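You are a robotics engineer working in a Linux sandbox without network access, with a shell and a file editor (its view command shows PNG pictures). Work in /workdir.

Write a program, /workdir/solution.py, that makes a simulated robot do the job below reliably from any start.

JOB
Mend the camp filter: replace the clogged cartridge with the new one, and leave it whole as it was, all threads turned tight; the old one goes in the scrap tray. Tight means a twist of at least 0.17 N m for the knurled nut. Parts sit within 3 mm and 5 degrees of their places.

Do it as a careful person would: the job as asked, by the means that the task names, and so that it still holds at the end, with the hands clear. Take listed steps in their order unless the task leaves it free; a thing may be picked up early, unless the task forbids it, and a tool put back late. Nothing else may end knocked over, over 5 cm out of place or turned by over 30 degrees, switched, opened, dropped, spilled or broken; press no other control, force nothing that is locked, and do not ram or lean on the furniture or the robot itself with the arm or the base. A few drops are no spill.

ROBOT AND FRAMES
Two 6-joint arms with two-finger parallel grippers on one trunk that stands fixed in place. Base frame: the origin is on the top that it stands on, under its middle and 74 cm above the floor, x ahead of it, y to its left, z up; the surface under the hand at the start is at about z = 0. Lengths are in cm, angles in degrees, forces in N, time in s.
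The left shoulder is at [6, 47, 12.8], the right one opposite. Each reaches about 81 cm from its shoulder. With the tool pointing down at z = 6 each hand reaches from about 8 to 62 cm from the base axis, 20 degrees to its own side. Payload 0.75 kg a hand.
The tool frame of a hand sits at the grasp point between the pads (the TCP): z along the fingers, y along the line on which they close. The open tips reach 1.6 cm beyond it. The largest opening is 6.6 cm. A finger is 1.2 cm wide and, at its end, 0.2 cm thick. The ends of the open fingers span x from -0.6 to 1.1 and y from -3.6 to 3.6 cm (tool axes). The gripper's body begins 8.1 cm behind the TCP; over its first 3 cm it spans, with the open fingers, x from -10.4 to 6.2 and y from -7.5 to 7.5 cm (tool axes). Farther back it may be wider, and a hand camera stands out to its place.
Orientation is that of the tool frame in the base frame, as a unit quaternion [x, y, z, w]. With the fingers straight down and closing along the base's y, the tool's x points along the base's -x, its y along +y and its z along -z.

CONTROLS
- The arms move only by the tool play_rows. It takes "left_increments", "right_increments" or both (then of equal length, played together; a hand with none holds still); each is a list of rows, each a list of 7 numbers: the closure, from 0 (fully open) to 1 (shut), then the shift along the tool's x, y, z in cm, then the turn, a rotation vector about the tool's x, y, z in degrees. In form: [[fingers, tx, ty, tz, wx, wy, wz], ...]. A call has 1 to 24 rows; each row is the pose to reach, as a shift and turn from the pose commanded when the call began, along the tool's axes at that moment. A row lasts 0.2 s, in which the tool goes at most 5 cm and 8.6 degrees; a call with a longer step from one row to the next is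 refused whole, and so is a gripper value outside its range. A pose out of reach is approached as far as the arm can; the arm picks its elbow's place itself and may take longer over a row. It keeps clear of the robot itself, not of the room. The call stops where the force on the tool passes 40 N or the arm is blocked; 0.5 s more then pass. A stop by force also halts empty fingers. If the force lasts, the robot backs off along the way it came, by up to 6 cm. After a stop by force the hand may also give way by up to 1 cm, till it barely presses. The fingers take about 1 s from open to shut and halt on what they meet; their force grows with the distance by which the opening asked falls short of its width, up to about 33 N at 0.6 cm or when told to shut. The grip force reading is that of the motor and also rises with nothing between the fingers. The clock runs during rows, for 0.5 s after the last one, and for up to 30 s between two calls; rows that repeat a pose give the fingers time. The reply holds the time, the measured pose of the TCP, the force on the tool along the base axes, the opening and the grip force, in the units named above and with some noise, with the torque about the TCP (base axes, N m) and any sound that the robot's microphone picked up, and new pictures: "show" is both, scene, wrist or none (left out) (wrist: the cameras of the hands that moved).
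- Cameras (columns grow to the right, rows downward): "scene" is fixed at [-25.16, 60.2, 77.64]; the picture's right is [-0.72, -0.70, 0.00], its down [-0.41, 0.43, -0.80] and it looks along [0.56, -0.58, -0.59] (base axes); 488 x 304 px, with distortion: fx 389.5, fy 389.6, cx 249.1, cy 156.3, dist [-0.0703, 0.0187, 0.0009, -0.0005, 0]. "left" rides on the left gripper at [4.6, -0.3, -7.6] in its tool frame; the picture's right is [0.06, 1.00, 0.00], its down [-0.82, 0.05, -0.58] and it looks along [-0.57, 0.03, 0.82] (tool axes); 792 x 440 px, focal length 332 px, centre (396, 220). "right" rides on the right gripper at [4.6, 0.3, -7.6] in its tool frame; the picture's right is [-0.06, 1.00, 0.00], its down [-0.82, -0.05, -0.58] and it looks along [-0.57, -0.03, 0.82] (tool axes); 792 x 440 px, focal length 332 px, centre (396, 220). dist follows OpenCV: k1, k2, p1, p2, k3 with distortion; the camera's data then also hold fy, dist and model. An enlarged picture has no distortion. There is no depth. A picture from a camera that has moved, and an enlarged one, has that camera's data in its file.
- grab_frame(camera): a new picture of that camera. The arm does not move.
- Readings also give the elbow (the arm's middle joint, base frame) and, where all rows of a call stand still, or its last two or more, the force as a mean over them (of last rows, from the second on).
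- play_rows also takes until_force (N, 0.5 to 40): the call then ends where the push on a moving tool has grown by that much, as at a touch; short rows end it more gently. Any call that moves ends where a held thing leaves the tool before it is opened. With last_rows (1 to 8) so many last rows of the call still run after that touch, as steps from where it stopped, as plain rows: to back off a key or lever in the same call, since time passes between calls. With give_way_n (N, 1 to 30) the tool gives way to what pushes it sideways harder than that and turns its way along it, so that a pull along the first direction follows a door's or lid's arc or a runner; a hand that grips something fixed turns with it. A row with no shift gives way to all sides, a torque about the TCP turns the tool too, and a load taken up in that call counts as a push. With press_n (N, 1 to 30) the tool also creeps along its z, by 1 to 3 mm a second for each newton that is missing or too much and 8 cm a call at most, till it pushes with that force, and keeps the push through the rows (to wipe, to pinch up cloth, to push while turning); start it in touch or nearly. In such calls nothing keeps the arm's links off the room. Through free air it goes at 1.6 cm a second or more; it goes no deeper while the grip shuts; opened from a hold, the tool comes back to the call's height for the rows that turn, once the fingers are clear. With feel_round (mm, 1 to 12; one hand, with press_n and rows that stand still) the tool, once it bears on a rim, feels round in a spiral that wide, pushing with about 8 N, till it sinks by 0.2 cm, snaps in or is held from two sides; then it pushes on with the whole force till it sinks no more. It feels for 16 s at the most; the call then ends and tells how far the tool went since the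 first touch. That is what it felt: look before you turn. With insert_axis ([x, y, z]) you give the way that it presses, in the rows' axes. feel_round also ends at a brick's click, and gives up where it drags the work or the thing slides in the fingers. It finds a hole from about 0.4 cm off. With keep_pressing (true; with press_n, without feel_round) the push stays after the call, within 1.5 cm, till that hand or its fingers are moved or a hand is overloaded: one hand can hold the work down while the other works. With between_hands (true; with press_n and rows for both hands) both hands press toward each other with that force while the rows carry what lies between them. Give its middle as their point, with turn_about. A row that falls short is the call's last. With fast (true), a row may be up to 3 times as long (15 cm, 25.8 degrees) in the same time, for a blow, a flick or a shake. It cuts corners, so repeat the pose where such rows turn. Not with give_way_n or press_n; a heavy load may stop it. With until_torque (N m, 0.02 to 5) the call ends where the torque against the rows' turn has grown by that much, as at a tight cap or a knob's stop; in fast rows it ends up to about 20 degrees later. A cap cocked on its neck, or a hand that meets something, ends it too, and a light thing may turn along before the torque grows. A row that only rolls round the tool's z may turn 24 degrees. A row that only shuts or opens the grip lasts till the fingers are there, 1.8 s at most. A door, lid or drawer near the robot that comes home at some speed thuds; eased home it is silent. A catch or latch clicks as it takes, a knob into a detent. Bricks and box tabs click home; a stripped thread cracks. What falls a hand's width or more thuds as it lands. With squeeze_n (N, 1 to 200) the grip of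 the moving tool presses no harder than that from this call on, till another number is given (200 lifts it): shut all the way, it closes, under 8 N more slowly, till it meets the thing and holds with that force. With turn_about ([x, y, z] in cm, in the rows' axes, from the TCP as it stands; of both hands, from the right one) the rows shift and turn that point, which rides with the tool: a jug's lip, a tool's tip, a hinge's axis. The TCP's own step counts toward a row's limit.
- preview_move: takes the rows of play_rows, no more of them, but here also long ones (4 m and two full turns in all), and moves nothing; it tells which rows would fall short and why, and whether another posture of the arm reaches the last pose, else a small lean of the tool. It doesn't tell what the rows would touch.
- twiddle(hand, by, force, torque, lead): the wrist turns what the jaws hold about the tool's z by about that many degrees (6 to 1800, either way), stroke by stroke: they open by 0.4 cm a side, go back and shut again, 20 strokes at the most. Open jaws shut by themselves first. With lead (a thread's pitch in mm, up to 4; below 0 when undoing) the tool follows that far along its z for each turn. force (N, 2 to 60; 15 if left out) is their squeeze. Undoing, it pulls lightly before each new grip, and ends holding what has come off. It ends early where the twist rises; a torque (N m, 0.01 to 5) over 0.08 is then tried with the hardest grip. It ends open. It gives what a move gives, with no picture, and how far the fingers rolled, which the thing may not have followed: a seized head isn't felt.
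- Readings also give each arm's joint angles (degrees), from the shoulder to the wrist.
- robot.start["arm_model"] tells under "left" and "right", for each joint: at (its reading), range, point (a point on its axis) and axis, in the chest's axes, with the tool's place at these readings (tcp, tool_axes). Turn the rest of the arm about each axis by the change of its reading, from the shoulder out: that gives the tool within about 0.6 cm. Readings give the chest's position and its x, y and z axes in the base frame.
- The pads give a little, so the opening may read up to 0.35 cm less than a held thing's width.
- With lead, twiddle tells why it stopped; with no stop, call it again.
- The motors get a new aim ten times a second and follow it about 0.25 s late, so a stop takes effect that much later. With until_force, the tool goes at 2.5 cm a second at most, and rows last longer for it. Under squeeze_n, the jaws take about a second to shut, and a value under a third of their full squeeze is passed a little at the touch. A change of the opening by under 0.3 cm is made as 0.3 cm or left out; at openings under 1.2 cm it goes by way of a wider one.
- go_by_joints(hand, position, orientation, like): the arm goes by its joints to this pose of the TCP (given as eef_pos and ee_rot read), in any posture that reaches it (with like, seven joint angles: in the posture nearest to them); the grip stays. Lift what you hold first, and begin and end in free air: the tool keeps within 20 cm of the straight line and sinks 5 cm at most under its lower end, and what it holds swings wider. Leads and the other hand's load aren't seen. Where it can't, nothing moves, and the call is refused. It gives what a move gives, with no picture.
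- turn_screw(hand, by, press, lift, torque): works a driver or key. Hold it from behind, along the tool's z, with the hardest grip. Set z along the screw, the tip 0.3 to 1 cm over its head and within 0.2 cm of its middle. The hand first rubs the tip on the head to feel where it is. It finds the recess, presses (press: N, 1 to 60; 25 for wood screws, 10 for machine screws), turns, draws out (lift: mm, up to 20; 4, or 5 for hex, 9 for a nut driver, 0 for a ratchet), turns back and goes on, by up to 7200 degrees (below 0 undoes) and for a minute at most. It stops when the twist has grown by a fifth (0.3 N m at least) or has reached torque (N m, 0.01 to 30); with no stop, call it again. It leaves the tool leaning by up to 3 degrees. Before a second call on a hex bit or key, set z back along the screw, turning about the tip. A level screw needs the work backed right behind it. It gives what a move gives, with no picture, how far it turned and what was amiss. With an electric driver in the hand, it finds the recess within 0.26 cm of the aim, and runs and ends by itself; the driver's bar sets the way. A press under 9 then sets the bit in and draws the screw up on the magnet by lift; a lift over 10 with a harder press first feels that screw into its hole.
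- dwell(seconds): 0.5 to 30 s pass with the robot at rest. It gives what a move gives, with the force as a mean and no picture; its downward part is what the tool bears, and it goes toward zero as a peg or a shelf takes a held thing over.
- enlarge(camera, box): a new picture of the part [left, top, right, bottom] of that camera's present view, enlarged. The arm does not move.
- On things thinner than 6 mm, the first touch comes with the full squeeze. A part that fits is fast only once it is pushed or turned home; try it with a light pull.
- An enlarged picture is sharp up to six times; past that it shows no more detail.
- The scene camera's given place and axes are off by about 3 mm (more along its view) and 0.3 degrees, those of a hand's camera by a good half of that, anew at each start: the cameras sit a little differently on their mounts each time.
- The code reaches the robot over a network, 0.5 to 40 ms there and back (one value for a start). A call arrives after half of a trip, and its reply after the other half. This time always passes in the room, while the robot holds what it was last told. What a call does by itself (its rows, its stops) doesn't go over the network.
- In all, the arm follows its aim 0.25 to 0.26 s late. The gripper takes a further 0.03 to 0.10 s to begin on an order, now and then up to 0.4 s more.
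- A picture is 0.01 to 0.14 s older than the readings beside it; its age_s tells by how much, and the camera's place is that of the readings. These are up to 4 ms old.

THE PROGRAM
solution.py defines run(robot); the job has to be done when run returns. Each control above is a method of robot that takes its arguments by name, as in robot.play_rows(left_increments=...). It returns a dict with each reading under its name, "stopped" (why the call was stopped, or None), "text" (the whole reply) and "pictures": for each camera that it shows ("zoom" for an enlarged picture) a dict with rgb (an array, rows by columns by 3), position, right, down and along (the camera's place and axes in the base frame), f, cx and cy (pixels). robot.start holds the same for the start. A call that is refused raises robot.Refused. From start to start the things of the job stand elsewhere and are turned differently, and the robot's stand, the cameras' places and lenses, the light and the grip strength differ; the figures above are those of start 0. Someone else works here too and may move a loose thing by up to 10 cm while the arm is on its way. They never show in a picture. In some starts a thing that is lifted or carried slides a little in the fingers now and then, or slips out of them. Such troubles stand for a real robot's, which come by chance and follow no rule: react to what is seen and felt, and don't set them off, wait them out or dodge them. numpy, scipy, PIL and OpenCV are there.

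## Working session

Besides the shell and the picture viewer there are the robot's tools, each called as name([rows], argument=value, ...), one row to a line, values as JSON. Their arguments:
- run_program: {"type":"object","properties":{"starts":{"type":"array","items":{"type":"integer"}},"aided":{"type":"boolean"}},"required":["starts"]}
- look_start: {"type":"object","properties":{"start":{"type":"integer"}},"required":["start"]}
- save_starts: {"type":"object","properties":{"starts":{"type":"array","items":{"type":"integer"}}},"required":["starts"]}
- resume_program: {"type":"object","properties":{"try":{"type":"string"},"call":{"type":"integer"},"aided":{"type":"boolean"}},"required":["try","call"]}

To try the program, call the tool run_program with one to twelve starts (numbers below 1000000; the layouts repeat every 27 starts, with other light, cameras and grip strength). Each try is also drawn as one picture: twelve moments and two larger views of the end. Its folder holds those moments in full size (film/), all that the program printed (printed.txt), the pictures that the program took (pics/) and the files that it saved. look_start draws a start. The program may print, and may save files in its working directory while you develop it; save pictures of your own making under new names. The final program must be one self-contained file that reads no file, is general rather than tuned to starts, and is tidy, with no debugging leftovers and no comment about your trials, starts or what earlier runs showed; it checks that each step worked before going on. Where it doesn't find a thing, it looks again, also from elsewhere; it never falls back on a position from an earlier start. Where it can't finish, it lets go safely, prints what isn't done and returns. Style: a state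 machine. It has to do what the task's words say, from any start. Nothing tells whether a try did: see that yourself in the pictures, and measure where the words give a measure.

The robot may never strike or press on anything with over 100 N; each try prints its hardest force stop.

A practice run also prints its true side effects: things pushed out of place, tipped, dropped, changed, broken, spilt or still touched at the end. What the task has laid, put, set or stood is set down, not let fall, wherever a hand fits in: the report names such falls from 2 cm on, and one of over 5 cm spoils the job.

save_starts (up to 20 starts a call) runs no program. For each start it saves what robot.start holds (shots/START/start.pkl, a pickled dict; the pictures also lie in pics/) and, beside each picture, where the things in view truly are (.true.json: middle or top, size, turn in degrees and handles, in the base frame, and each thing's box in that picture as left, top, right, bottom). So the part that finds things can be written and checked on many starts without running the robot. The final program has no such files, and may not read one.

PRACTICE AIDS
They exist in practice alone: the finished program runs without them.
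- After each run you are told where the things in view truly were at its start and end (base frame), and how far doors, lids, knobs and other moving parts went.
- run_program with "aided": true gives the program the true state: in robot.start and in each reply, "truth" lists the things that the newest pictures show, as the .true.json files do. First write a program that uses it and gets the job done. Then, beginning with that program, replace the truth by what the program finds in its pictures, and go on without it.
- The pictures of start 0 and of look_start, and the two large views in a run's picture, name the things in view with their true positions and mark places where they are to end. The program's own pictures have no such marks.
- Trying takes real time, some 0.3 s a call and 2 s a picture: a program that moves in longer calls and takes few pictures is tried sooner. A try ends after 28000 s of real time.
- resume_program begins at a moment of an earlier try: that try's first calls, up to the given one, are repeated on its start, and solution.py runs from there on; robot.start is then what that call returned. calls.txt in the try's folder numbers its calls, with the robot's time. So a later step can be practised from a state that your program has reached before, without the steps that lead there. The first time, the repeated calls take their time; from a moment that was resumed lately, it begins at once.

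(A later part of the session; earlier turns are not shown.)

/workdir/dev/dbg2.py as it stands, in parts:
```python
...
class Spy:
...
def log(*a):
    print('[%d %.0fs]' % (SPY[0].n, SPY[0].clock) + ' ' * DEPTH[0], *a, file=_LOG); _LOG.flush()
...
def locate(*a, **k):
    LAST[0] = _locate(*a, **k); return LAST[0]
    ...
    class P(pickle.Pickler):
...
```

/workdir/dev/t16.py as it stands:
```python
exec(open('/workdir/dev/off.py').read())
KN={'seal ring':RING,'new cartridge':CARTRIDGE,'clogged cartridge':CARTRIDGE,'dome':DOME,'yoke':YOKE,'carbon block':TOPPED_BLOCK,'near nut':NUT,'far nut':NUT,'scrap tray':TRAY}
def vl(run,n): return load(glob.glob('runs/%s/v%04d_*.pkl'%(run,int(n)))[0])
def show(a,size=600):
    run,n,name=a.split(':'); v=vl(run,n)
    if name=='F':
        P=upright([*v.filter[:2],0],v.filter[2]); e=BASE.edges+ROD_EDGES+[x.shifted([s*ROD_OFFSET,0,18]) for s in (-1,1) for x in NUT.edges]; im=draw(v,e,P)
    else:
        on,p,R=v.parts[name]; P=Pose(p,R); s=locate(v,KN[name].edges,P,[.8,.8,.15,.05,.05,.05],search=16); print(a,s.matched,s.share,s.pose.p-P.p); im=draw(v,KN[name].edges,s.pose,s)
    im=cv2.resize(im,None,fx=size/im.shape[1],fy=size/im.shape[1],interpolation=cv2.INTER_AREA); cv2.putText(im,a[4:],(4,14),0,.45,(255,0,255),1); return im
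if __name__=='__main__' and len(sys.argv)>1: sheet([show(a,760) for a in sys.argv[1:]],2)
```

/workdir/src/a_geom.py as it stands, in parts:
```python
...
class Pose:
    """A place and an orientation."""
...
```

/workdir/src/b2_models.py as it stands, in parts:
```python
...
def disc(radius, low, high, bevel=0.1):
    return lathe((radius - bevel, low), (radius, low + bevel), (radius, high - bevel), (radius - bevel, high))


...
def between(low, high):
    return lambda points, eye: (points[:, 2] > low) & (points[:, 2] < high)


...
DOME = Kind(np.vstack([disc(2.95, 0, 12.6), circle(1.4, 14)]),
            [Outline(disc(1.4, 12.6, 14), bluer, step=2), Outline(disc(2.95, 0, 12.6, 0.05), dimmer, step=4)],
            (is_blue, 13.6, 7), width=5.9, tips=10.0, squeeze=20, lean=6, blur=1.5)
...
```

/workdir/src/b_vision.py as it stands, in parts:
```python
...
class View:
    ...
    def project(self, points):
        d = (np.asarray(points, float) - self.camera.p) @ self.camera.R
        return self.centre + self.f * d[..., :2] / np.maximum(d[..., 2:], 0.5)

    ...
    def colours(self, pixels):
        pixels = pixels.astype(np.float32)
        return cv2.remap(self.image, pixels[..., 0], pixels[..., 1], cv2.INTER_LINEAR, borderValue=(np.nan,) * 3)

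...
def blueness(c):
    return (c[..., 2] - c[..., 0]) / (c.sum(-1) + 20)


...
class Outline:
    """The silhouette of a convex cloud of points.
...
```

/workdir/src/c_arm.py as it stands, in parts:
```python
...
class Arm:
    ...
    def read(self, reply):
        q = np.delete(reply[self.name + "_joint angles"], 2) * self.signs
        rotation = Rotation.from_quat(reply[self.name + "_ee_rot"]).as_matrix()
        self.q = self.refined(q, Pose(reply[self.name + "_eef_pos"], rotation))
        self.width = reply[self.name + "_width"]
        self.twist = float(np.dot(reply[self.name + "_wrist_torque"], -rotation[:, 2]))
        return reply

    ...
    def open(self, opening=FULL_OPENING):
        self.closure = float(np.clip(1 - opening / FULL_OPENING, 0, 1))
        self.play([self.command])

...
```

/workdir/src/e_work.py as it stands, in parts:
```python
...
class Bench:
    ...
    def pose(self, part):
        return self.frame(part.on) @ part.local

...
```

View /workdir/pics/m.png

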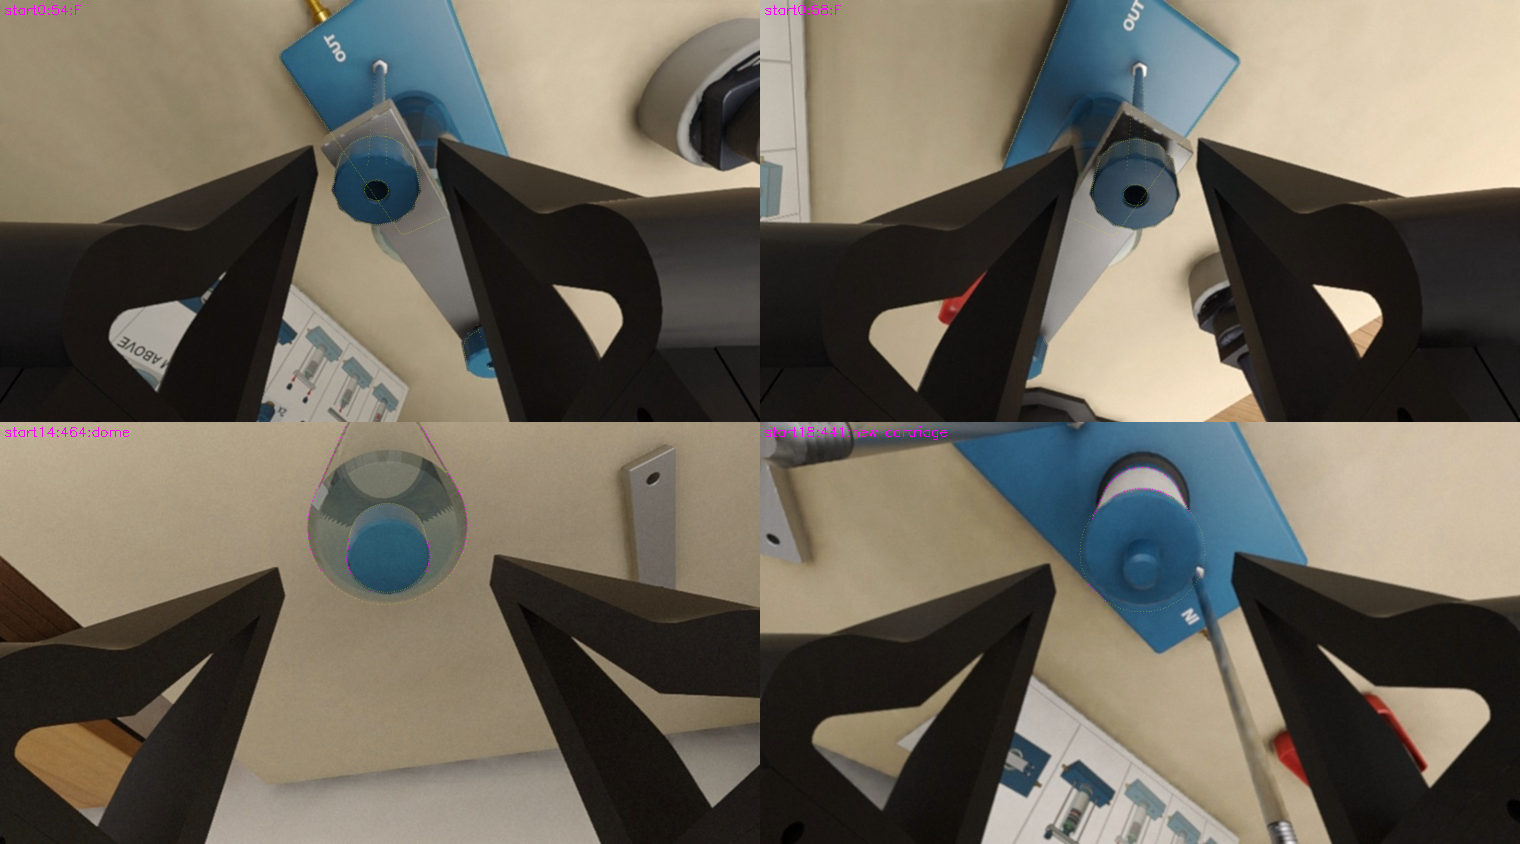

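```bash
cd /workdir; cat > dev/t17.py <<'EOF'
sys_argv=__import__('sys').argv; __import__('sys').argv=sys_argv[:1]
exec(open('/workdir/dev/t16.py').read())
import re
def deeper(inside,outside): return np.where(blueness(inside)>0.06,np.where(blueness(outside)>0.16,np.nan,(blueness(inside)-blueness(outside))/0.09),0)
models={'old':DOME.edges,
 'a':[Outline(disc(1.4,12.6,14),deeper,step=2),Outline(disc(2.95,0,12.6,0.05),dimmer,between(-1,12.5),step=4)],
 'b':[Outline(disc(1.4,13.2,14),deeper,step=2),Outline(disc(2.95,0,12.6,0.05),dimmer,between(-1,12.5),step=4)],
 'c':[Outline(disc(1.4,13.5,14),deeper,step=2),Outline(disc(2.95,0,12.4,0.05),dimmer,step=4)]}
res={k:[] for k in models}
for run in sorted(glob.glob('runs/030*')):
    ns=sorted(set(int(m.group(1)) for m in re.finditer(r'\[(\d+) \d+s\] +sees dome',open(run+'/log.txt').read())))[:17]
    for n in ns:
        v=vl(run[5:],n); on,p,R=v.parts['dome']; P=Pose(p,R); T=v.truth.get('filter dome')
        for k,e in models.items():
            s=locate(v,e,P,[.5,.5,.15,.05,.05,.05] if on!='right' else [.4,.4,.4,.05,.05,.05],search=16)
            res[k].append((on,s.matched,s.share,*(s.pose.p-P.p)))
for on in ('filter','table','right'):
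  for k in models:
    a=np.array([r[1:] for r in res[k] if r[0]==on]); print(on,k,len(a),'matched',np.percentile(a[:,0],[0,10,50]),'share',np.percentile(a[:,1],[0,10,50]),'dz',a[:,4].mean().round(2),a[:,4].std().round(2),'dxy',np.hypot(a[:,2],a[:,3]).mean().round(2))
v=vl('030_start14',464); on,p,R=v.parts['dome']; P=Pose(p,R)
c=v.project(P([0,0,14])); 
for d in ([0,0],[0,28],[0,38],[0,45],[0,-40],[0,-52],[0,-62],[48,0],[60,0]): print(d, blueness(v.colours((c+d)[None,None]))[0,0].round(2), end=' ')
EOF
python3 dev/t17.py
```

```text
filter old 34 matched [117.  129.5 156. ] share [0.45 0.47 0.53] dz -0.09 0.23 dxy 0.09
filter a 34 matched [118.  121.5 148.5] share [0.51 0.6  0.74] dz 0.04 0.13 dxy 0.07
filter b 34 matched [ 73.   91.4 115. ] share [0.43 0.63 0.72] dz 0.02 0.14 dxy 0.08
filter c 34 matched [163.  171.  186.5] share [0.6  0.64 0.78] dz -0.0 0.15 dxy 0.08
table old 50 matched [109.  115.  131.5] share [0.41 0.43 0.57] dz -0.02 0.13 dxy 0.05
table a 50 matched [ 92.  105.9 139. ] share [0.64 0.66 0.79] dz 0.1 0.11 dxy 0.05
table b 50 matched [ 89.  94. 123.] share [0.59 0.67 0.73] dz 0.09 0.12 dxy 0.05
table c 50 matched [132.  136.9 202.5] share [0.58 0.75 0.81] dz 0.06 0.12 dxy 0.05
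right old 81 matched [163. 184. 215.] share [0.46 0.51 0.6 ] dz -0.01 0.08 dxy 0.03
right a 81 matched [149. 185. 220.] share [0.5  0.63 0.74] dz -0.01 0.08 dxy 0.03
right b 81 matched [ 88. 156. 181.] share [0.38 0.64 0.75] dz -0.01 0.06 dxy 0.04
right c 81 matched [107. 177. 200.] share [0.37 0.57 0.69] dz -0.01 0.05 dxy 0.04
[0, 0] 0.25 [0, 28] 0.25 [0, 38] -0.03 [0, 45] -0.08 [0, -40] 0.19 [0, -52] 0.08 [0, -62] -0.01 [48, 0] -0.01 [60, 0] -0.01 
```

```bash
cd /workdir && wc -l src/*.py && ls dev runs | head -150 && cat dev/mk.sh
```

```text
  151 src/a_geom.py
  117 src/b2_models.py
  333 src/b_vision.py
  310 src/c_arm.py
   60 src/d_room.py
  432 src/e_work.py
  344 src/f_job.py
 1747 total
dev:
an1.py
an2.py
an3.py
cal1.py
cal2.py
dbg.py
dbg2.py
e1.py
e10.py
e11.py
e2.py
e3.py
e4.py
e5.py
e6.py
e7.py
e8.py
e9.py
exp.py
fing0.py
fing1.py
kin0.py
lg.sh
lib0.py
mk.sh
mont.py
off.py
ov.py
p1.py
p2.py
p3.py
p4.py
p5.py
p6.py
p7.py
p8.py
pnp0.py
r1.py
sh.py
sub.py
t1.py
t10.py
t11.py
t12.py
t13.py
t14.py
t15.py
t16.py
t17.py
t2.py
t3.py
t4.py
t5.py
t6.py
t7.py
t8.py
t9.py
vis0.py
x0.py
x1.py
x2.py

runs:
003_start8
004_start8
005_start34
005_start7
005_start8
006_start21
006_start4
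007_start21
008_start8
009_start8
010_start8
011_start8
012_start8
013_start8
014_start8
015_start8
016_start8
017_start8
018_start0
018_start14
018_start20
018_start4
019_start0
019_start14
019_start20
019_start4
020_start4
021_start4
022_start4
023_start4
024_start0
025_start0
026_start0
027_start0
027_start1
027_start16
027_start2
027_start20
027_start3
027_start5
027_start9
028_start5
029_start5
030_start0
030_start1
030_start14
030_start16
030_start18
030_start2
030_start20
030_start22
030_start3
030_start5
030_start6
030_start9
#!/bin/sh
# usage: mk.sh final | mk.sh "python lines"
cd /workdir; cat src/a_geom.py src/b_vision.py src/b2_models.py src/c_arm.py src/d_room.py src/e_work.py src/f_job.py > solution.py
if [ "$1" != final ]; then cat dev/dbg2.py >> solution.py; printf "%b\n" "$1" >> solution.py; fi
python3 -m py_compile solution.py && python3 -c "import os;os.chdir('/tmp');exec(open('/workdir/solution.py').read())"
```

```bash
cd /workdir && cat src/a_geom.py src/b_vision.py src/b2_models.py
```

```text
import cv2
import numpy as np
from scipy.spatial.transform import Rotation

UP = np.array([0.0, 0.0, 1.0])


class Trouble(Exception):
    """A step did not work out."""


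# ---------------------------------------------------------------- geometry (cm, degrees)

def turn(rotvec):
    return cv2.Rodrigues(np.radians(np.asarray(rotvec, float)))[0]


def rotvec(R):
    return Rotation.from_matrix(R).as_rotvec(degrees=True)


def about_y(angle):
    c, s = np.cos(np.radians(angle)), np.sin(np.radians(angle))
    return np.array([[c, 0, s], [0, 1, 0], [-s, 0, c]])


def about_z(angle):
    c, s = np.cos(np.radians(angle)), np.sin(np.radians(angle))
    return np.array([[c, -s, 0], [s, c, 0], [0, 0, 1]])


def unit(v):
    return v / np.linalg.norm(v, axis=-1, keepdims=True)


def wrap(angle, period=360.0):
    return (angle + period / 2) % period - period / 2


def heading(v):
    return float(np.degrees(np.arctan2(v[1], v[0])))


def towards(angle):
    return about_z(angle)[:, 0]


def flat(v):
    return np.array([v[0], v[1], 0.0])


def span(v):
    return float(np.hypot(v[0], v[1]))


def angle_between(a, b):
    return float(np.degrees(np.arctan2(np.linalg.norm(np.cross(a, b)), a @ b)))


def swing(a, b):
    """The least rotation that takes direction a to direction b."""
    axis = np.cross(a, b)
    return turn(axis / (np.linalg.norm(axis) + 1e-12) * angle_between(a, b))


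class Pose:
    """A place and an orientation."""

    def __init__(self, p=(0, 0, 0), R=np.eye(3)):
        self.p, self.R = np.array(p, float), np.array(R, float)

    def __matmul__(self, other):
        return Pose(self.p + self.R @ other.p, self.R @ other.R)

    def __call__(self, points):
        return np.asarray(points, float) @ self.R.T + self.p

    @property
    def axis(self):
        return self.R[:, 2]

    @property
    def tilt(self):
        return angle_between(self.axis, UP)

    @property
    def yaw(self):
        return heading(self.R[:, 0])

    def inverse(self):
        return Pose(-self.R.T @ self.p, self.R.T)

    def shifted(self, by):
        return Pose(self.p + by, self.R)

    def raised(self, by):
        return self.shifted(UP * by)

    def nudged(self, x):
        """Shifted by x[:3] and turned about its own origin by x[3:], both along the world's axes."""
        return Pose(self.p + x[:3], turn(x[3:]) @ self.R)

    def to(self, other):
        """The nudge that leads to the other pose."""
        return np.r_[other.p - self.p, rotvec(other.R @ self.R.T)]


def upright(point, yaw=0.0):
    return Pose(point, about_z(yaw))


def pointing_down(yaw, lean=0.0):
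    """Tool axes with the hand's camera looking towards yaw, and the fingers leaning that way."""
    return about_z(yaw) @ about_y(180 - lean)


# ---------------------------------------------------------------- arm kinematics

UPPER_ARM = np.array([5.955, 0.0, 30.0])
FOREARM, HAND = 30.0, 19.97
JOINT_LOW = np.array([-170, -100, 28, -170, -100, -172])
JOINT_HIGH = np.array([170, 67, 170, 170, 122, 172])


def forward(q):
    """Tool pose seen from the shoulder, and its Jacobian (cm and degrees per degree)."""
    R, point = np.eye(3), np.zeros(3)
    axes, points = [], []
    links = (0 * UP, UPPER_ARM, FOREARM * UP, 0 * UP, 0 * UP, HAND * UP)
    for angle, column, link in zip(q, (2, 1, 1, 2, 1, 2), links):
        axes.append(R[:, column])
        points.append(point)
        R = R @ (about_z(angle) if column == 2 else about_y(angle))
        point = point + R @ link
    axes = np.array(axes)
    return Pose(point, R), np.vstack([np.radians(np.cross(axes, point - np.array(points))).T, axes.T])


def inverse(pose):
    """Joint angles (elbow up) for a tool pose seen from the shoulder; None if it is too far."""
    wrist = pose.p - HAND * pose.axis
    upper, far = np.linalg.norm(UPPER_ARM), np.linalg.norm(wrist)
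    if not 5 < far < upper + FOREARM:
        return None
    bend = np.degrees(np.arccos((far ** 2 - upper ** 2 - FOREARM ** 2) / (2 * upper * FOREARM)))
    inner = np.degrees(np.arccos((far ** 2 + upper ** 2 - FOREARM ** 2) / (2 * upper * far)))
    kink = heading(UPPER_ARM[[2, 0]])
    q = [heading(wrist), heading([wrist[2], span(wrist)]) - inner - kink, bend + kink]
    M = (about_z(q[0]) @ about_y(q[1] + q[2])).T @ pose.R
    return np.array(q + [heading(M[:, 2]), heading([M[2, 2], span(M[:, 2])]), heading([-M[2, 0], M[2, 1]])])


# ---------------------------------------------------------------- pictures and edges

TABLE_COLOUR = np.array([180.0, 165.0, 138.0])


def table_gain(images):
    """The factors that give the table, which fills most of these pictures, its standard colour."""
    colours = np.vstack([image[::4, ::4].reshape(-1, 3) for image in images])
    colours = colours[colours.sum(1) > 0.6 * np.percentile(colours.sum(1), 90)]
    hues = np.c_[blueness(colours), redness(colours)]
    usual = np.median(hues[hues[:, 0] < np.percentile(hues[:, 0], 70)], axis=0)
    return TABLE_COLOUR / np.median(colours[np.abs(hues - usual).max(1) < 0.015], axis=0)


class View:
    """A picture with the best known pose of its camera."""

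    def __init__(self, picture, gain=1.0):
        self.image = (np.asarray(picture["rgb"]) * gain).astype(np.float32)
        self.f = picture["f"]
        self.centre = np.array([picture["cx"], picture["cy"]]) - 0.5
        axes = np.array([picture["right"], picture["down"], picture["along"]]).T
        self.camera = Pose(picture["position"], Rotation.from_matrix(axes).as_matrix())
        self.hidden = np.zeros(self.image.shape[:2], np.uint8)

    def project(self, points):
        d = (np.asarray(points, float) - self.camera.p) @ self.camera.R
        return self.centre + self.f * d[..., :2] / np.maximum(d[..., 2:], 0.5)

    def depth(self, points):
        return (points - self.camera.p) @ self.camera.axis

    def on_level(self, pixels, z):
        """Where the rays through these pixels meet the level z."""
        q = (np.asarray(pixels, float) - self.centre) / self.f
        rays = np.concatenate([q, np.ones_like(q[..., :1])], -1) @ self.camera.R.T
        return self.camera.p + rays * (z - self.camera.p[2]) / np.minimum(rays[..., 2:], -1e-3)

    def colours(self, pixels):
        pixels = pixels.astype(np.float32)
        return cv2.remap(self.image, pixels[..., 0], pixels[..., 1], cv2.INTER_LINEAR, borderValue=(np.nan,) * 3)

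    def cover(self, clouds, margin=3):
        """The mask of what is hidden, with the outlines of these point clouds added."""
        mask = self.hidden.copy()
        for cloud in clouds:
            cloud = cloud[self.depth(cloud) > 0.5]
            if len(cloud) > 2:
                hull = cv2.convexHull(np.round(self.project(cloud)).astype(np.int32))
                cv2.fillConvexPoly(mask, hull, 1)
                cv2.polylines(mask, [hull], True, 1, 2 * margin + 1)
        return mask

    def patches(self, test, z, blockers=()):
        """The patches of one colour, laid on the level z: (pose along the long side, area, length) of each."""
        mask = test(cv2.GaussianBlur(self.image, (0, 0), 1)) & (self.cover(blockers) == 0)
        mask = cv2.morphologyEx(mask.astype(np.uint8), cv2.MORPH_CLOSE, np.ones((5, 5), np.uint8))
        mask = cv2.morphologyEx(mask, cv2.MORPH_OPEN, np.ones((3, 3), np.uint8))
        for contour in cv2.findContours(mask, cv2.RETR_EXTERNAL, cv2.CHAIN_APPROX_SIMPLE)[0]:
            rim = cv2.convexHull(self.on_level(contour[:, 0], z)[:, :2].astype(np.float32))
            middle, (length, width), angle = cv2.minAreaRect(rim)
            pose = Pose([*middle, 0], about_z(angle + 90 * (width > length)))
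            if span(pose.p - self.camera.p) < 2.5 * (self.camera.p[2] - z):
                yield pose, cv2.contourArea(rim), max(length, width)

    def shows(self, pixels, mask):
        height, width = mask.shape
        u, v = np.moveaxis(np.round(pixels).astype(int), -1, 0)
        within = (u > 3) & (u < width - 4) & (v > 3) & (v < height - 4)
        return within & (mask[np.clip(v, 0, height - 1), np.clip(u, 0, width - 1)] == 0)


def blueness(c):
    return (c[..., 2] - c[..., 0]) / (c.sum(-1) + 20)


def redness(c):
    return (c[..., 0] - c[..., 1]) / (c.sum(-1) + 20)


def greenness(c):
    return (c[..., 1] - np.maximum(c[..., 0], c[..., 2])) / (c.sum(-1) + 20)


def tint(c):
    return (c.max(-1) - c.min(-1)) / (c.sum(-1) + 20)


def is_blue(c):
    return blueness(c) > 0.1


def is_red(c):
    return redness(c) > 0.24


def is_green(c):
    return greenness(c) > 0.06


def is_grey(c):
    return (tint(c) < 0.035) & (c.sum(-1) > 0.4 * TABLE_COLOUR.sum())


def is_dark(c):
    return (tint(c) < 0.08) & (c.sum(-1) < 0.42 * TABLE_COLOUR.sum())


def is_table(c):
    hue = (np.abs(blueness(c) - blueness(TABLE_COLOUR)) < 0.03) & (np.abs(redness(c) - redness(TABLE_COLOUR)) < 0.02)
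    return hue & (c.sum(-1) > 0.55 * TABLE_COLOUR.sum())


# Edge tests: how well the colours on the two sides of an edge suit it.
# 1 or more is a clear edge; nan means that no edge could be seen against this background.

def darker(inside, outside):
    return np.log((outside.sum(-1) + 15) / (inside.sum(-1) + 15)) / 0.7


def dimmer(inside, outside):
    return 8 * darker(inside, outside)


def blacker(inside, outside):
    return np.where(inside.sum(-1) < 0.65 * TABLE_COLOUR.sum(), 1.5 * darker(inside, outside), 0)


def bluer(inside, outside):
    gain = (blueness(inside) - np.maximum(blueness(outside), -0.02)) / 0.12
    return np.where(blueness(inside) > 0.06, np.where(is_blue(outside), np.nan, gain), 0)


def warmer(inside, outside):
    gain = np.log((inside[..., 0] + 10) / (outside[..., 0] + 10)) / 0.5 + (blueness(outside) - blueness(inside)) / 0.2
    return np.where(blueness(inside) < -0.015, gain, 0)


def redder(inside, outside):
    return np.where(redness(inside) > 0.18, (redness(inside) - redness(outside)) / 0.16, 0)


def greener(inside, outside):
    return (greenness(inside) - np.maximum(greenness(outside), -0.01)) / 0.08


def greyer(inside, outside):
    return np.where(inside.sum(-1) > 0.3 * TABLE_COLOUR.sum(), (np.minimum(tint(outside), 0.08) - tint(inside)) / 0.04, 0)


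def differs(inside, outside):
    return np.abs(np.log((inside + 8) / (outside + 8))).max(-1) / 0.15


def plainer(inside, outside):
    return np.where(tint(inside) < 0.05, np.maximum(greyer(inside, outside), 0.7 * differs(inside, outside)), 0)


def shadier(inside, outside):
    return 4 * darker(inside, outside)


def reverse(test):
    return lambda inside, outside: test(outside, inside)


def find_edges(view, pixels, normals, reach, test):
    """Along each normal, the nearest step that passes the test; whether there is one; whether one should show."""
    steps = np.arange(-reach - 3, reach + 3.01, 0.5)
    profile = view.colours(pixels[:, None] + steps[None, :, None] * normals[:, None])
    at = [profile[:, k:k + len(steps) - 12] for k in range(13)]
    score = test((at[1] + at[3] + at[4]) / 3, (at[8] + at[9] + at[11]) / 3)
    blind, score = np.isnan(score[:, score.shape[1] // 2]), np.nan_to_num(score, nan=-1)
    slope = np.nan_to_num(np.linalg.norm(at[4] - at[8], axis=-1))
    slope /= slope.max(1, keepdims=True) + 1e-6
    best = (np.minimum(score, 1) + 0.3 * slope - 0.3 * np.abs(steps[6:-6]) / reach).argmax(1)
    found = score[np.arange(len(pixels)), best] > 0.5
    offset = steps[6:-6][best]
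    fine = np.arange(-2.5, 2.51, 0.5)
    for _ in range(2):
        profile = view.colours(pixels[:, None] + (offset[:, None] + fine)[..., None] * normals[:, None])
        step = profile[:, :2].mean(1) - profile[:, -2:].mean(1)
        slope = np.einsum("nsc,nc->ns", profile[:, :-1] - profile[:, 1:], step)
        slope = np.clip(slope - 0.3 * slope.max(1, keepdims=True), 0, None)
        offset = offset + np.nan_to_num(slope @ (fine[1:] - 0.25) / (slope.sum(1) + 1e-9))
    return pixels + offset[:, None] * normals, found, found | ~blind


def circle(radius, z, count=48, centre=(0, 0)):
    a = np.arange(count) * 2 * np.pi / count
    return np.c_[centre[0] + radius * np.cos(a), centre[1] + radius * np.sin(a), np.full(count, z)]


def lathe(*profile):
    return np.vstack([circle(radius, z) for radius, z in profile])


def box(half_x, half_y, low, high):
    return np.array([[x, y, z] for x in (-half_x, half_x) for y in (-half_y, half_y) for z in (low, high)], float)


def rounded_box(half_x, half_y, low, high, radius):
    angles = np.radians(np.linspace(0, 90, 5))
    ball = np.array([[np.cos(e) * np.cos(a), np.cos(e) * np.sin(a), np.sin(e)] for e in angles for a in angles])
    corners = box(half_x - radius, half_y - radius, low + radius, high - radius)
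    return np.vstack([c + radius * ball * np.sign(c - corners.mean(0)) for c in corners])


class Outline:
    """The silhouette of a convex cloud of points.

    keep picks the stretches that are to be used; under so many pixels a cm (detail) it is left out;
    nothing but the fingers can hide one that is on top.
    """

    def __init__(self, cloud, test, keep=None, step=3, detail=0, on_top=False):
        self.cloud, self.test, self.keep, self.step, self.detail, self.on_top = cloud, test, keep, step, detail, on_top

    def shifted(self, by):
        return Outline(self.cloud + by, self.test, self.keep, self.step, self.detail, self.on_top)

    def trace(self, view, pose):
        """Points on the edge in the thing's own frame, and their outward normals in the picture."""
        world = pose(self.cloud)
        pixels, depth = view.project(world), np.maximum(view.depth(world), 0.5)
        a = cv2.convexHull(pixels.astype(np.float32), returnPoints=False).ravel()
        b = np.roll(a, -1)
        side = pixels[b] - pixels[a]
        length = np.linalg.norm(side, axis=1)
        run = np.r_[0, np.cumsum(length)]
        s = np.arange(0, run[-1] - 1e-3, max(self.step, run[-1] / 500))
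        k = np.searchsorted(run, s, "right") - 1
        t = (s - run[k]) / length[k]
        t = (t * depth[a[k]] / (t * depth[a[k]] + (1 - t) * depth[b[k]]))[:, None]
        points = self.cloud[a[k]] * (1 - t) + self.cloud[b[k]] * t
        normals = side[k][:, ::-1] * [1, -1] / length[k, None]
        keep = np.full(len(points), view.f > self.detail * depth.mean())
        if self.keep:
            keep &= self.keep(points, pose.inverse()(view.camera.p))
        return points[keep], normals[keep]


class Line:
    """A straight edge from a to b; the outside is to the left of it in the picture."""

    def __init__(self, a, b, test, count=10):
        self.points, self.test, self.on_top = np.linspace(a, b, count), test, True

    def trace(self, view, pose):
        ends = view.project(pose(self.points[[0, -1]]))
        return self.points, np.tile(unit(ends[1] - ends[0])[::-1] * [1, -1], (len(self.points), 1))


class Sighting:
    """The outcome of a fit: the pose, what the picture told about it, and how well the edges agreed."""

    def __init__(self, pose, information, matched, expected, pixels):
        self.pose, self.information, self.matched, self.pixels = pose, information, matched, pixels
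        self.expected, self.share = expected, matched / max(expected, 1)
        self.sure = matched >= 20 and self.share > 0.45


def traced(view, edges, pose, mask):
    """For each edge, those of its points that are in sight, with their pixels and normals."""
    for edge in edges:
        points, normals = edge.trace(view, pose)
        pixels = view.project(pose(points))
        shown = view.shows(pixels, view.hidden if edge.on_top else mask)
        if shown.any():
            yield edge, points[shown], pixels[shown], normals[shown]


def best_shift(view, edges, pose, mask, reach):
    """The shift in the picture at which most edges pass their tests."""
    steps = np.arange(-reach, reach + 1, max(1.5, reach / 24))
    shifts = np.stack(np.meshgrid(steps, steps), -1).reshape(-1, 2)
    total = -0.01 * np.linalg.norm(shifts, axis=1)
    gap = max(2.0, steps[1] - steps[0])
    for edge, _, pixels, normals in traced(view, edges, pose, mask):
        pixels, normals = pixels[::2], normals[::2]
        at = pixels[None] + shifts[:, None]
        score = edge.test(view.colours(at - gap * normals), view.colours(at + gap * normals))
        total = total + (np.clip(np.nan_to_num(score), 0, 1) * view.shows(at, view.hidden)).sum(1)
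    return shifts[total.argmax()]


def best_lean(view, edges, pose, blockers, reach):
    """The pose, leant about its foot by up to so many degrees, at which most edges pass their tests."""
    steps = np.arange(-reach, reach + 0.01, 0.25)
    leans = np.stack(np.meshgrid(steps, steps, [0.0]), -1).reshape(-1, 3)
    total = -1.5 * np.linalg.norm(leans, axis=1)
    for edge, points, _, normals in traced(view, edges, pose, view.cover(blockers)):
        at = view.project(pose(points) + np.cross(np.radians(leans)[:, None], pose(points) - pose.p))
        score = edge.test(view.colours(at - 2 * normals), view.colours(at + 2 * normals))
        total = total + (np.clip(np.nan_to_num(score), 0, 1) * view.shows(at, view.hidden)).sum(1)
    return pose.nudged(np.r_[0, 0, 0, leans[total.argmax()]])


def locate(view, edges, guess, spread, blockers=(), search=0, start=None, reaches=(6, 4, 2.5, 2)):
    """Fit a thing's pose to its edges.

    spread: the guess's standard deviations or its covariance; search: how many pixels off it may seem;
    start: the pose to begin with, if not the guess.
    """
    spread = np.asarray(spread, float)
    prior = np.linalg.inv(spread if spread.ndim == 2 else np.diag(spread ** 2))
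    mask, pose = view.cover(blockers), start or guess
    x = guess.to(pose)
    shift = best_shift(view, edges, pose, mask, search) if search else np.zeros(2)
    for reach in reaches:
        rows = [(points, normals, *find_edges(view, pixels + shift, normals, reach, edge.test))
                for edge, points, pixels, normals in traced(view, edges, pose, mask)]
        shift = np.zeros(2)
        if not rows:
            return Sighting(guess, np.zeros((6, 6)), 0, 0, np.zeros((0, 2)))
        points, normals, seen, found, due = (np.concatenate(column) for column in zip(*rows))
        points, normals, seen = points[found], normals[found], seen[found]
        noise = 0.3 * np.sqrt(max(len(points) / 15, 1))
        for width in (4 * reach, reach, reach / 3, reach / 4, reach / 4):
            world = pose(points)
            pixels = view.project(world)
            miss = ((pixels - seen) * normals).sum(1)
            across = np.c_[normals, -(normals * (pixels - view.centre)).sum(1) / view.f]
            pull = across @ view.camera.R.T * (view.f / view.depth(world))[:, None]
            J = np.c_[pull, np.radians(np.cross(world - pose.p, pull))]
            weight = 1 / (1 + (miss / width) ** 2) / noise ** 2
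            information = J.T @ (J * weight[:, None])
            x = x - np.linalg.solve(information + prior, J.T @ (weight * miss) + prior @ x)
            pose = guess.nudged(x)
    close = np.abs(miss) < 1.2
    return Sighting(pose, information, int(close.sum()), int(due.sum()), seen[close])

# ---------------------------------------------------------------- the things: origin under the middle, x along the length

class Kind:
    """The shape and looks of a thing, and how it is gripped.

    patch: the colour, height and area of what shows of it from above.
    tips: how high above its underside the fingertips hold it; lean: the hand's lean then.
    clear: how far the hand has to go up from there for the fingers to be over it.
    blur: by how many degrees its tilt in the fingers may be misjudged.
    """

    def __init__(self, body, edges, patch, width=0.0, tips=0.0, squeeze=0, lean=0.0, pad=0.25, blur=4.0, is_round=True):
        self.body, self.edges, self.patch, self.blur, self.is_round = body, edges, patch, blur, is_round
        self.width, self.tips, self.squeeze, self.lean, self.pad = width, tips, squeeze, lean, pad
        self.height, self.radius = body[:, 2].max(), np.hypot(body[:, 0], body[:, 1]).max()
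        self.opening = min(width + 1.5, FULL_OPENING)
        self.clear = patch[1] - tips + 0.9

    def grasp(self, lean=None):
        """The hand's pose, seen from the thing."""
        R = pointing_down(0, self.lean if lean is None else lean)
        return Pose(UP * self.tips - R @ [self.pad, 0, FINGERTIP], R)


def disc(radius, low, high, bevel=0.1):
    return lathe((radius - bevel, low), (radius, low + bevel), (radius, high - bevel), (radius - bevel, high))


def facing(points, eye):
    """Which points of a round part lie on the side that is turned to the eye."""
    return points[:, :2] @ eye[:2] > (points[:, :2] ** 2).sum(1)


def averted(points, eye):
    return ~facing(points, eye)


def between(low, high):
    return lambda points, eye: (points[:, 2] > low) & (points[:, 2] < high)


FULL_OPENING, FINGERTIP = 6.6, 1.58
ROD_OFFSET, ROD_TOP, TRAY_FLOOR = 5.2, 18.7, 0.4

NUT_HOLE = Outline(circle(0.34, 1.64), darker, step=1.5, detail=20, on_top=True)
NUT = Kind(np.vstack([disc(1.2, 0.5, 1.7), circle(0.65, 0)]),
           [Outline(disc(1.2, 0.55, 1.7, 0.06), bluer, step=2, on_top=True), NUT_HOLE],
           (is_blue, 1.5, 4.5), width=2.3, tips=0.35, squeeze=20, pad=0.0, blur=6)
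YOKE = Kind(box(6.6, 1.3, 0, 1),
            [Outline(box(6.6, 1.29, 1, 1), plainer)]
            + [Outline(circle(0.4, 1, centre=(x, 0)), shadier, step=1.5, detail=15) for x in (-ROD_OFFSET, ROD_OFFSET)],
            (is_grey, 1.0, 34), width=2.6, tips=0.2, squeeze=28, is_round=False)
DOME = Kind(np.vstack([disc(2.95, 0, 12.6), circle(1.4, 14)]),
            [Outline(disc(1.4, 12.6, 14), bluer, step=2), Outline(disc(2.95, 0, 12.6, 0.05), dimmer, step=4)],
            (is_blue, 13.6, 7), width=5.9, tips=10.0, squeeze=20, lean=6, blur=1.5)
STRAINER = Kind(disc(2.2, 0, 1),
                [Outline(disc(2.2, 0, 1), greener), Outline(circle(1.93, 1), reverse(greener), detail=24)],
                (is_green, 0.9, 15), width=4.4, tips=0.2, squeeze=20)
BLOCK = Kind(np.vstack([disc(2.2, 0, 2.4), circle(0.5, 3.2)]), [Outline(disc(2.2, 0, 2.4), blacker)],
             (is_dark, 2.0, 16), width=4.4, tips=0.5, squeeze=24)
TOPPED_BLOCK = Kind(disc(2.2, 0, 3.4),
                    [edge.shifted(2.4 * UP) for edge in STRAINER.edges] + [Outline(circle(2.17, 0.05), blacker, facing)],
                    (is_green, 3.3, 15), width=4.4, tips=0.9, squeeze=24)
RING = Kind(disc(1.9, 0, 0.8), [Outline(disc(1.9, 0, 0.8), redder)],
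            (is_red, 0.7, 11), width=3.8, tips=0.15, squeeze=12, blur=12)
CARTRIDGE = Kind(np.vstack([disc(2.1, 0, 7.0), circle(0.6, 8.6)]),
                 [Outline(disc(2.1, 6.4, 7.0), bluer, averted), Outline(circle(2.1, 6.4), reverse(warmer), facing),
                  Outline(circle(2.02, 1.25), warmer, facing),
                  Outline(lathe((2.02, 1.25), (2.02, 6.4)), differs, between(1.8, 5.5))],
                 (is_blue, 7.0, 14), width=4.2, tips=4.7, squeeze=24, blur=2.3)
TRAY = Kind(box(6.5, 5.5, 0, 2.5), [Outline(rounded_box(6.5, 5.5, 0, 2.5, 0.8), redder)],
            (is_red, 2.0, 143), is_round=False)
BASE = Kind(box(11.6, 6, 0, 3), [Outline(rounded_box(9.52, 6, 0, 2.85, 0.56), bluer, between(1.4, 3), step=2)],
            (is_blue, 2.4, 230), is_round=False)
BASE_RIMS = ([box(9.9, 0.4, 2, 3) + [0, y, 0] for y in (-6, 6)] + [box(0.4, 6.4, 2, 3) + [x, 0, 0] for x in (-9.5, 9.5)])
ROD_EDGES = [Outline(lathe((0.3, 3.5), (0.3, ROD_TOP)) + [x, 0, 0], differs, between(5, 18.2), step=4)
             for x in (-ROD_OFFSET, ROD_OFFSET)]
FRAME = box(6.6, 3, 0, 19.7)
BARB = Kind(disc(0.45, 1, 2), [], (None, 2, 2), width=0.9, tips=0.85, squeeze=200, lean=42)
PULLING, PUSHING = Pose([-10.5, -2, 0]) @ BARB.grasp(), Pose([-9.9, -0.3, 0.5]) @ BARB.grasp()

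FINGER = np.array([[-1.36, 0.313, -1.5], [-0.2, -0.02, FINGERTIP], [0.678, -0.018, FINGERTIP],
                   [0.725, 0.393, FINGERTIP], [1.324, 1.813, -1.5]])


def finger_corners(opening, side):
    return (FINGER + [0, opening / 2, 0]) * [1, side, 1]


def finger_edges(opening):
    edges = []
    for side in (-1, 1):
        corners = finger_corners(opening, side)
        for a, b in ((0, 1), (1, 2), (3, 4)):
            a, b = (corners[a], corners[b])[::side]
            edges.append(Line(a + 0.15 * (b - a), b + 0.15 * (a - b), darker))
    return edges


def finger_clouds(opening):
    """Convex pieces that hide what the fingers hide from the hand's camera."""
    clouds = []
    for side in (-1, 1):
        c = finger_corners(opening, side)
        root, knuckle = c[1] + 2.6 * (c[0] - c[1]), c[3] + 1.5 * (c[4] - c[3])
        wide = np.array([0, 14.0 * side, 0])
        clouds += [np.vstack([c, root, knuckle]), np.vstack([root, knuckle, root + wide, knuckle + wide])]
    return clouds


def hand_cloud(opening):
    """Points on the outside of the hand: fingers, rail, camera, motor housing and wrist."""
    half = opening / 2
    slabs = ((-0.2, 0.8, half + 0.4, FINGERTIP), (-1.3, 1.4, half + 1.8, -1.5), (-2.6, 2.9, half + 2.7, -4.5),
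             (-2, 2, 7.5, -7.4), (2, 6.2, 1, -7.4), (-12, -4, 2.4, -10), (-12, 6.2, 3, -14), (-4, 4, 4, -20))
    return np.array([[x, y, z] for back, front, side, z in slabs
                     for x in np.linspace(back, front, 4) for y in np.linspace(-side, side, 5)])
```

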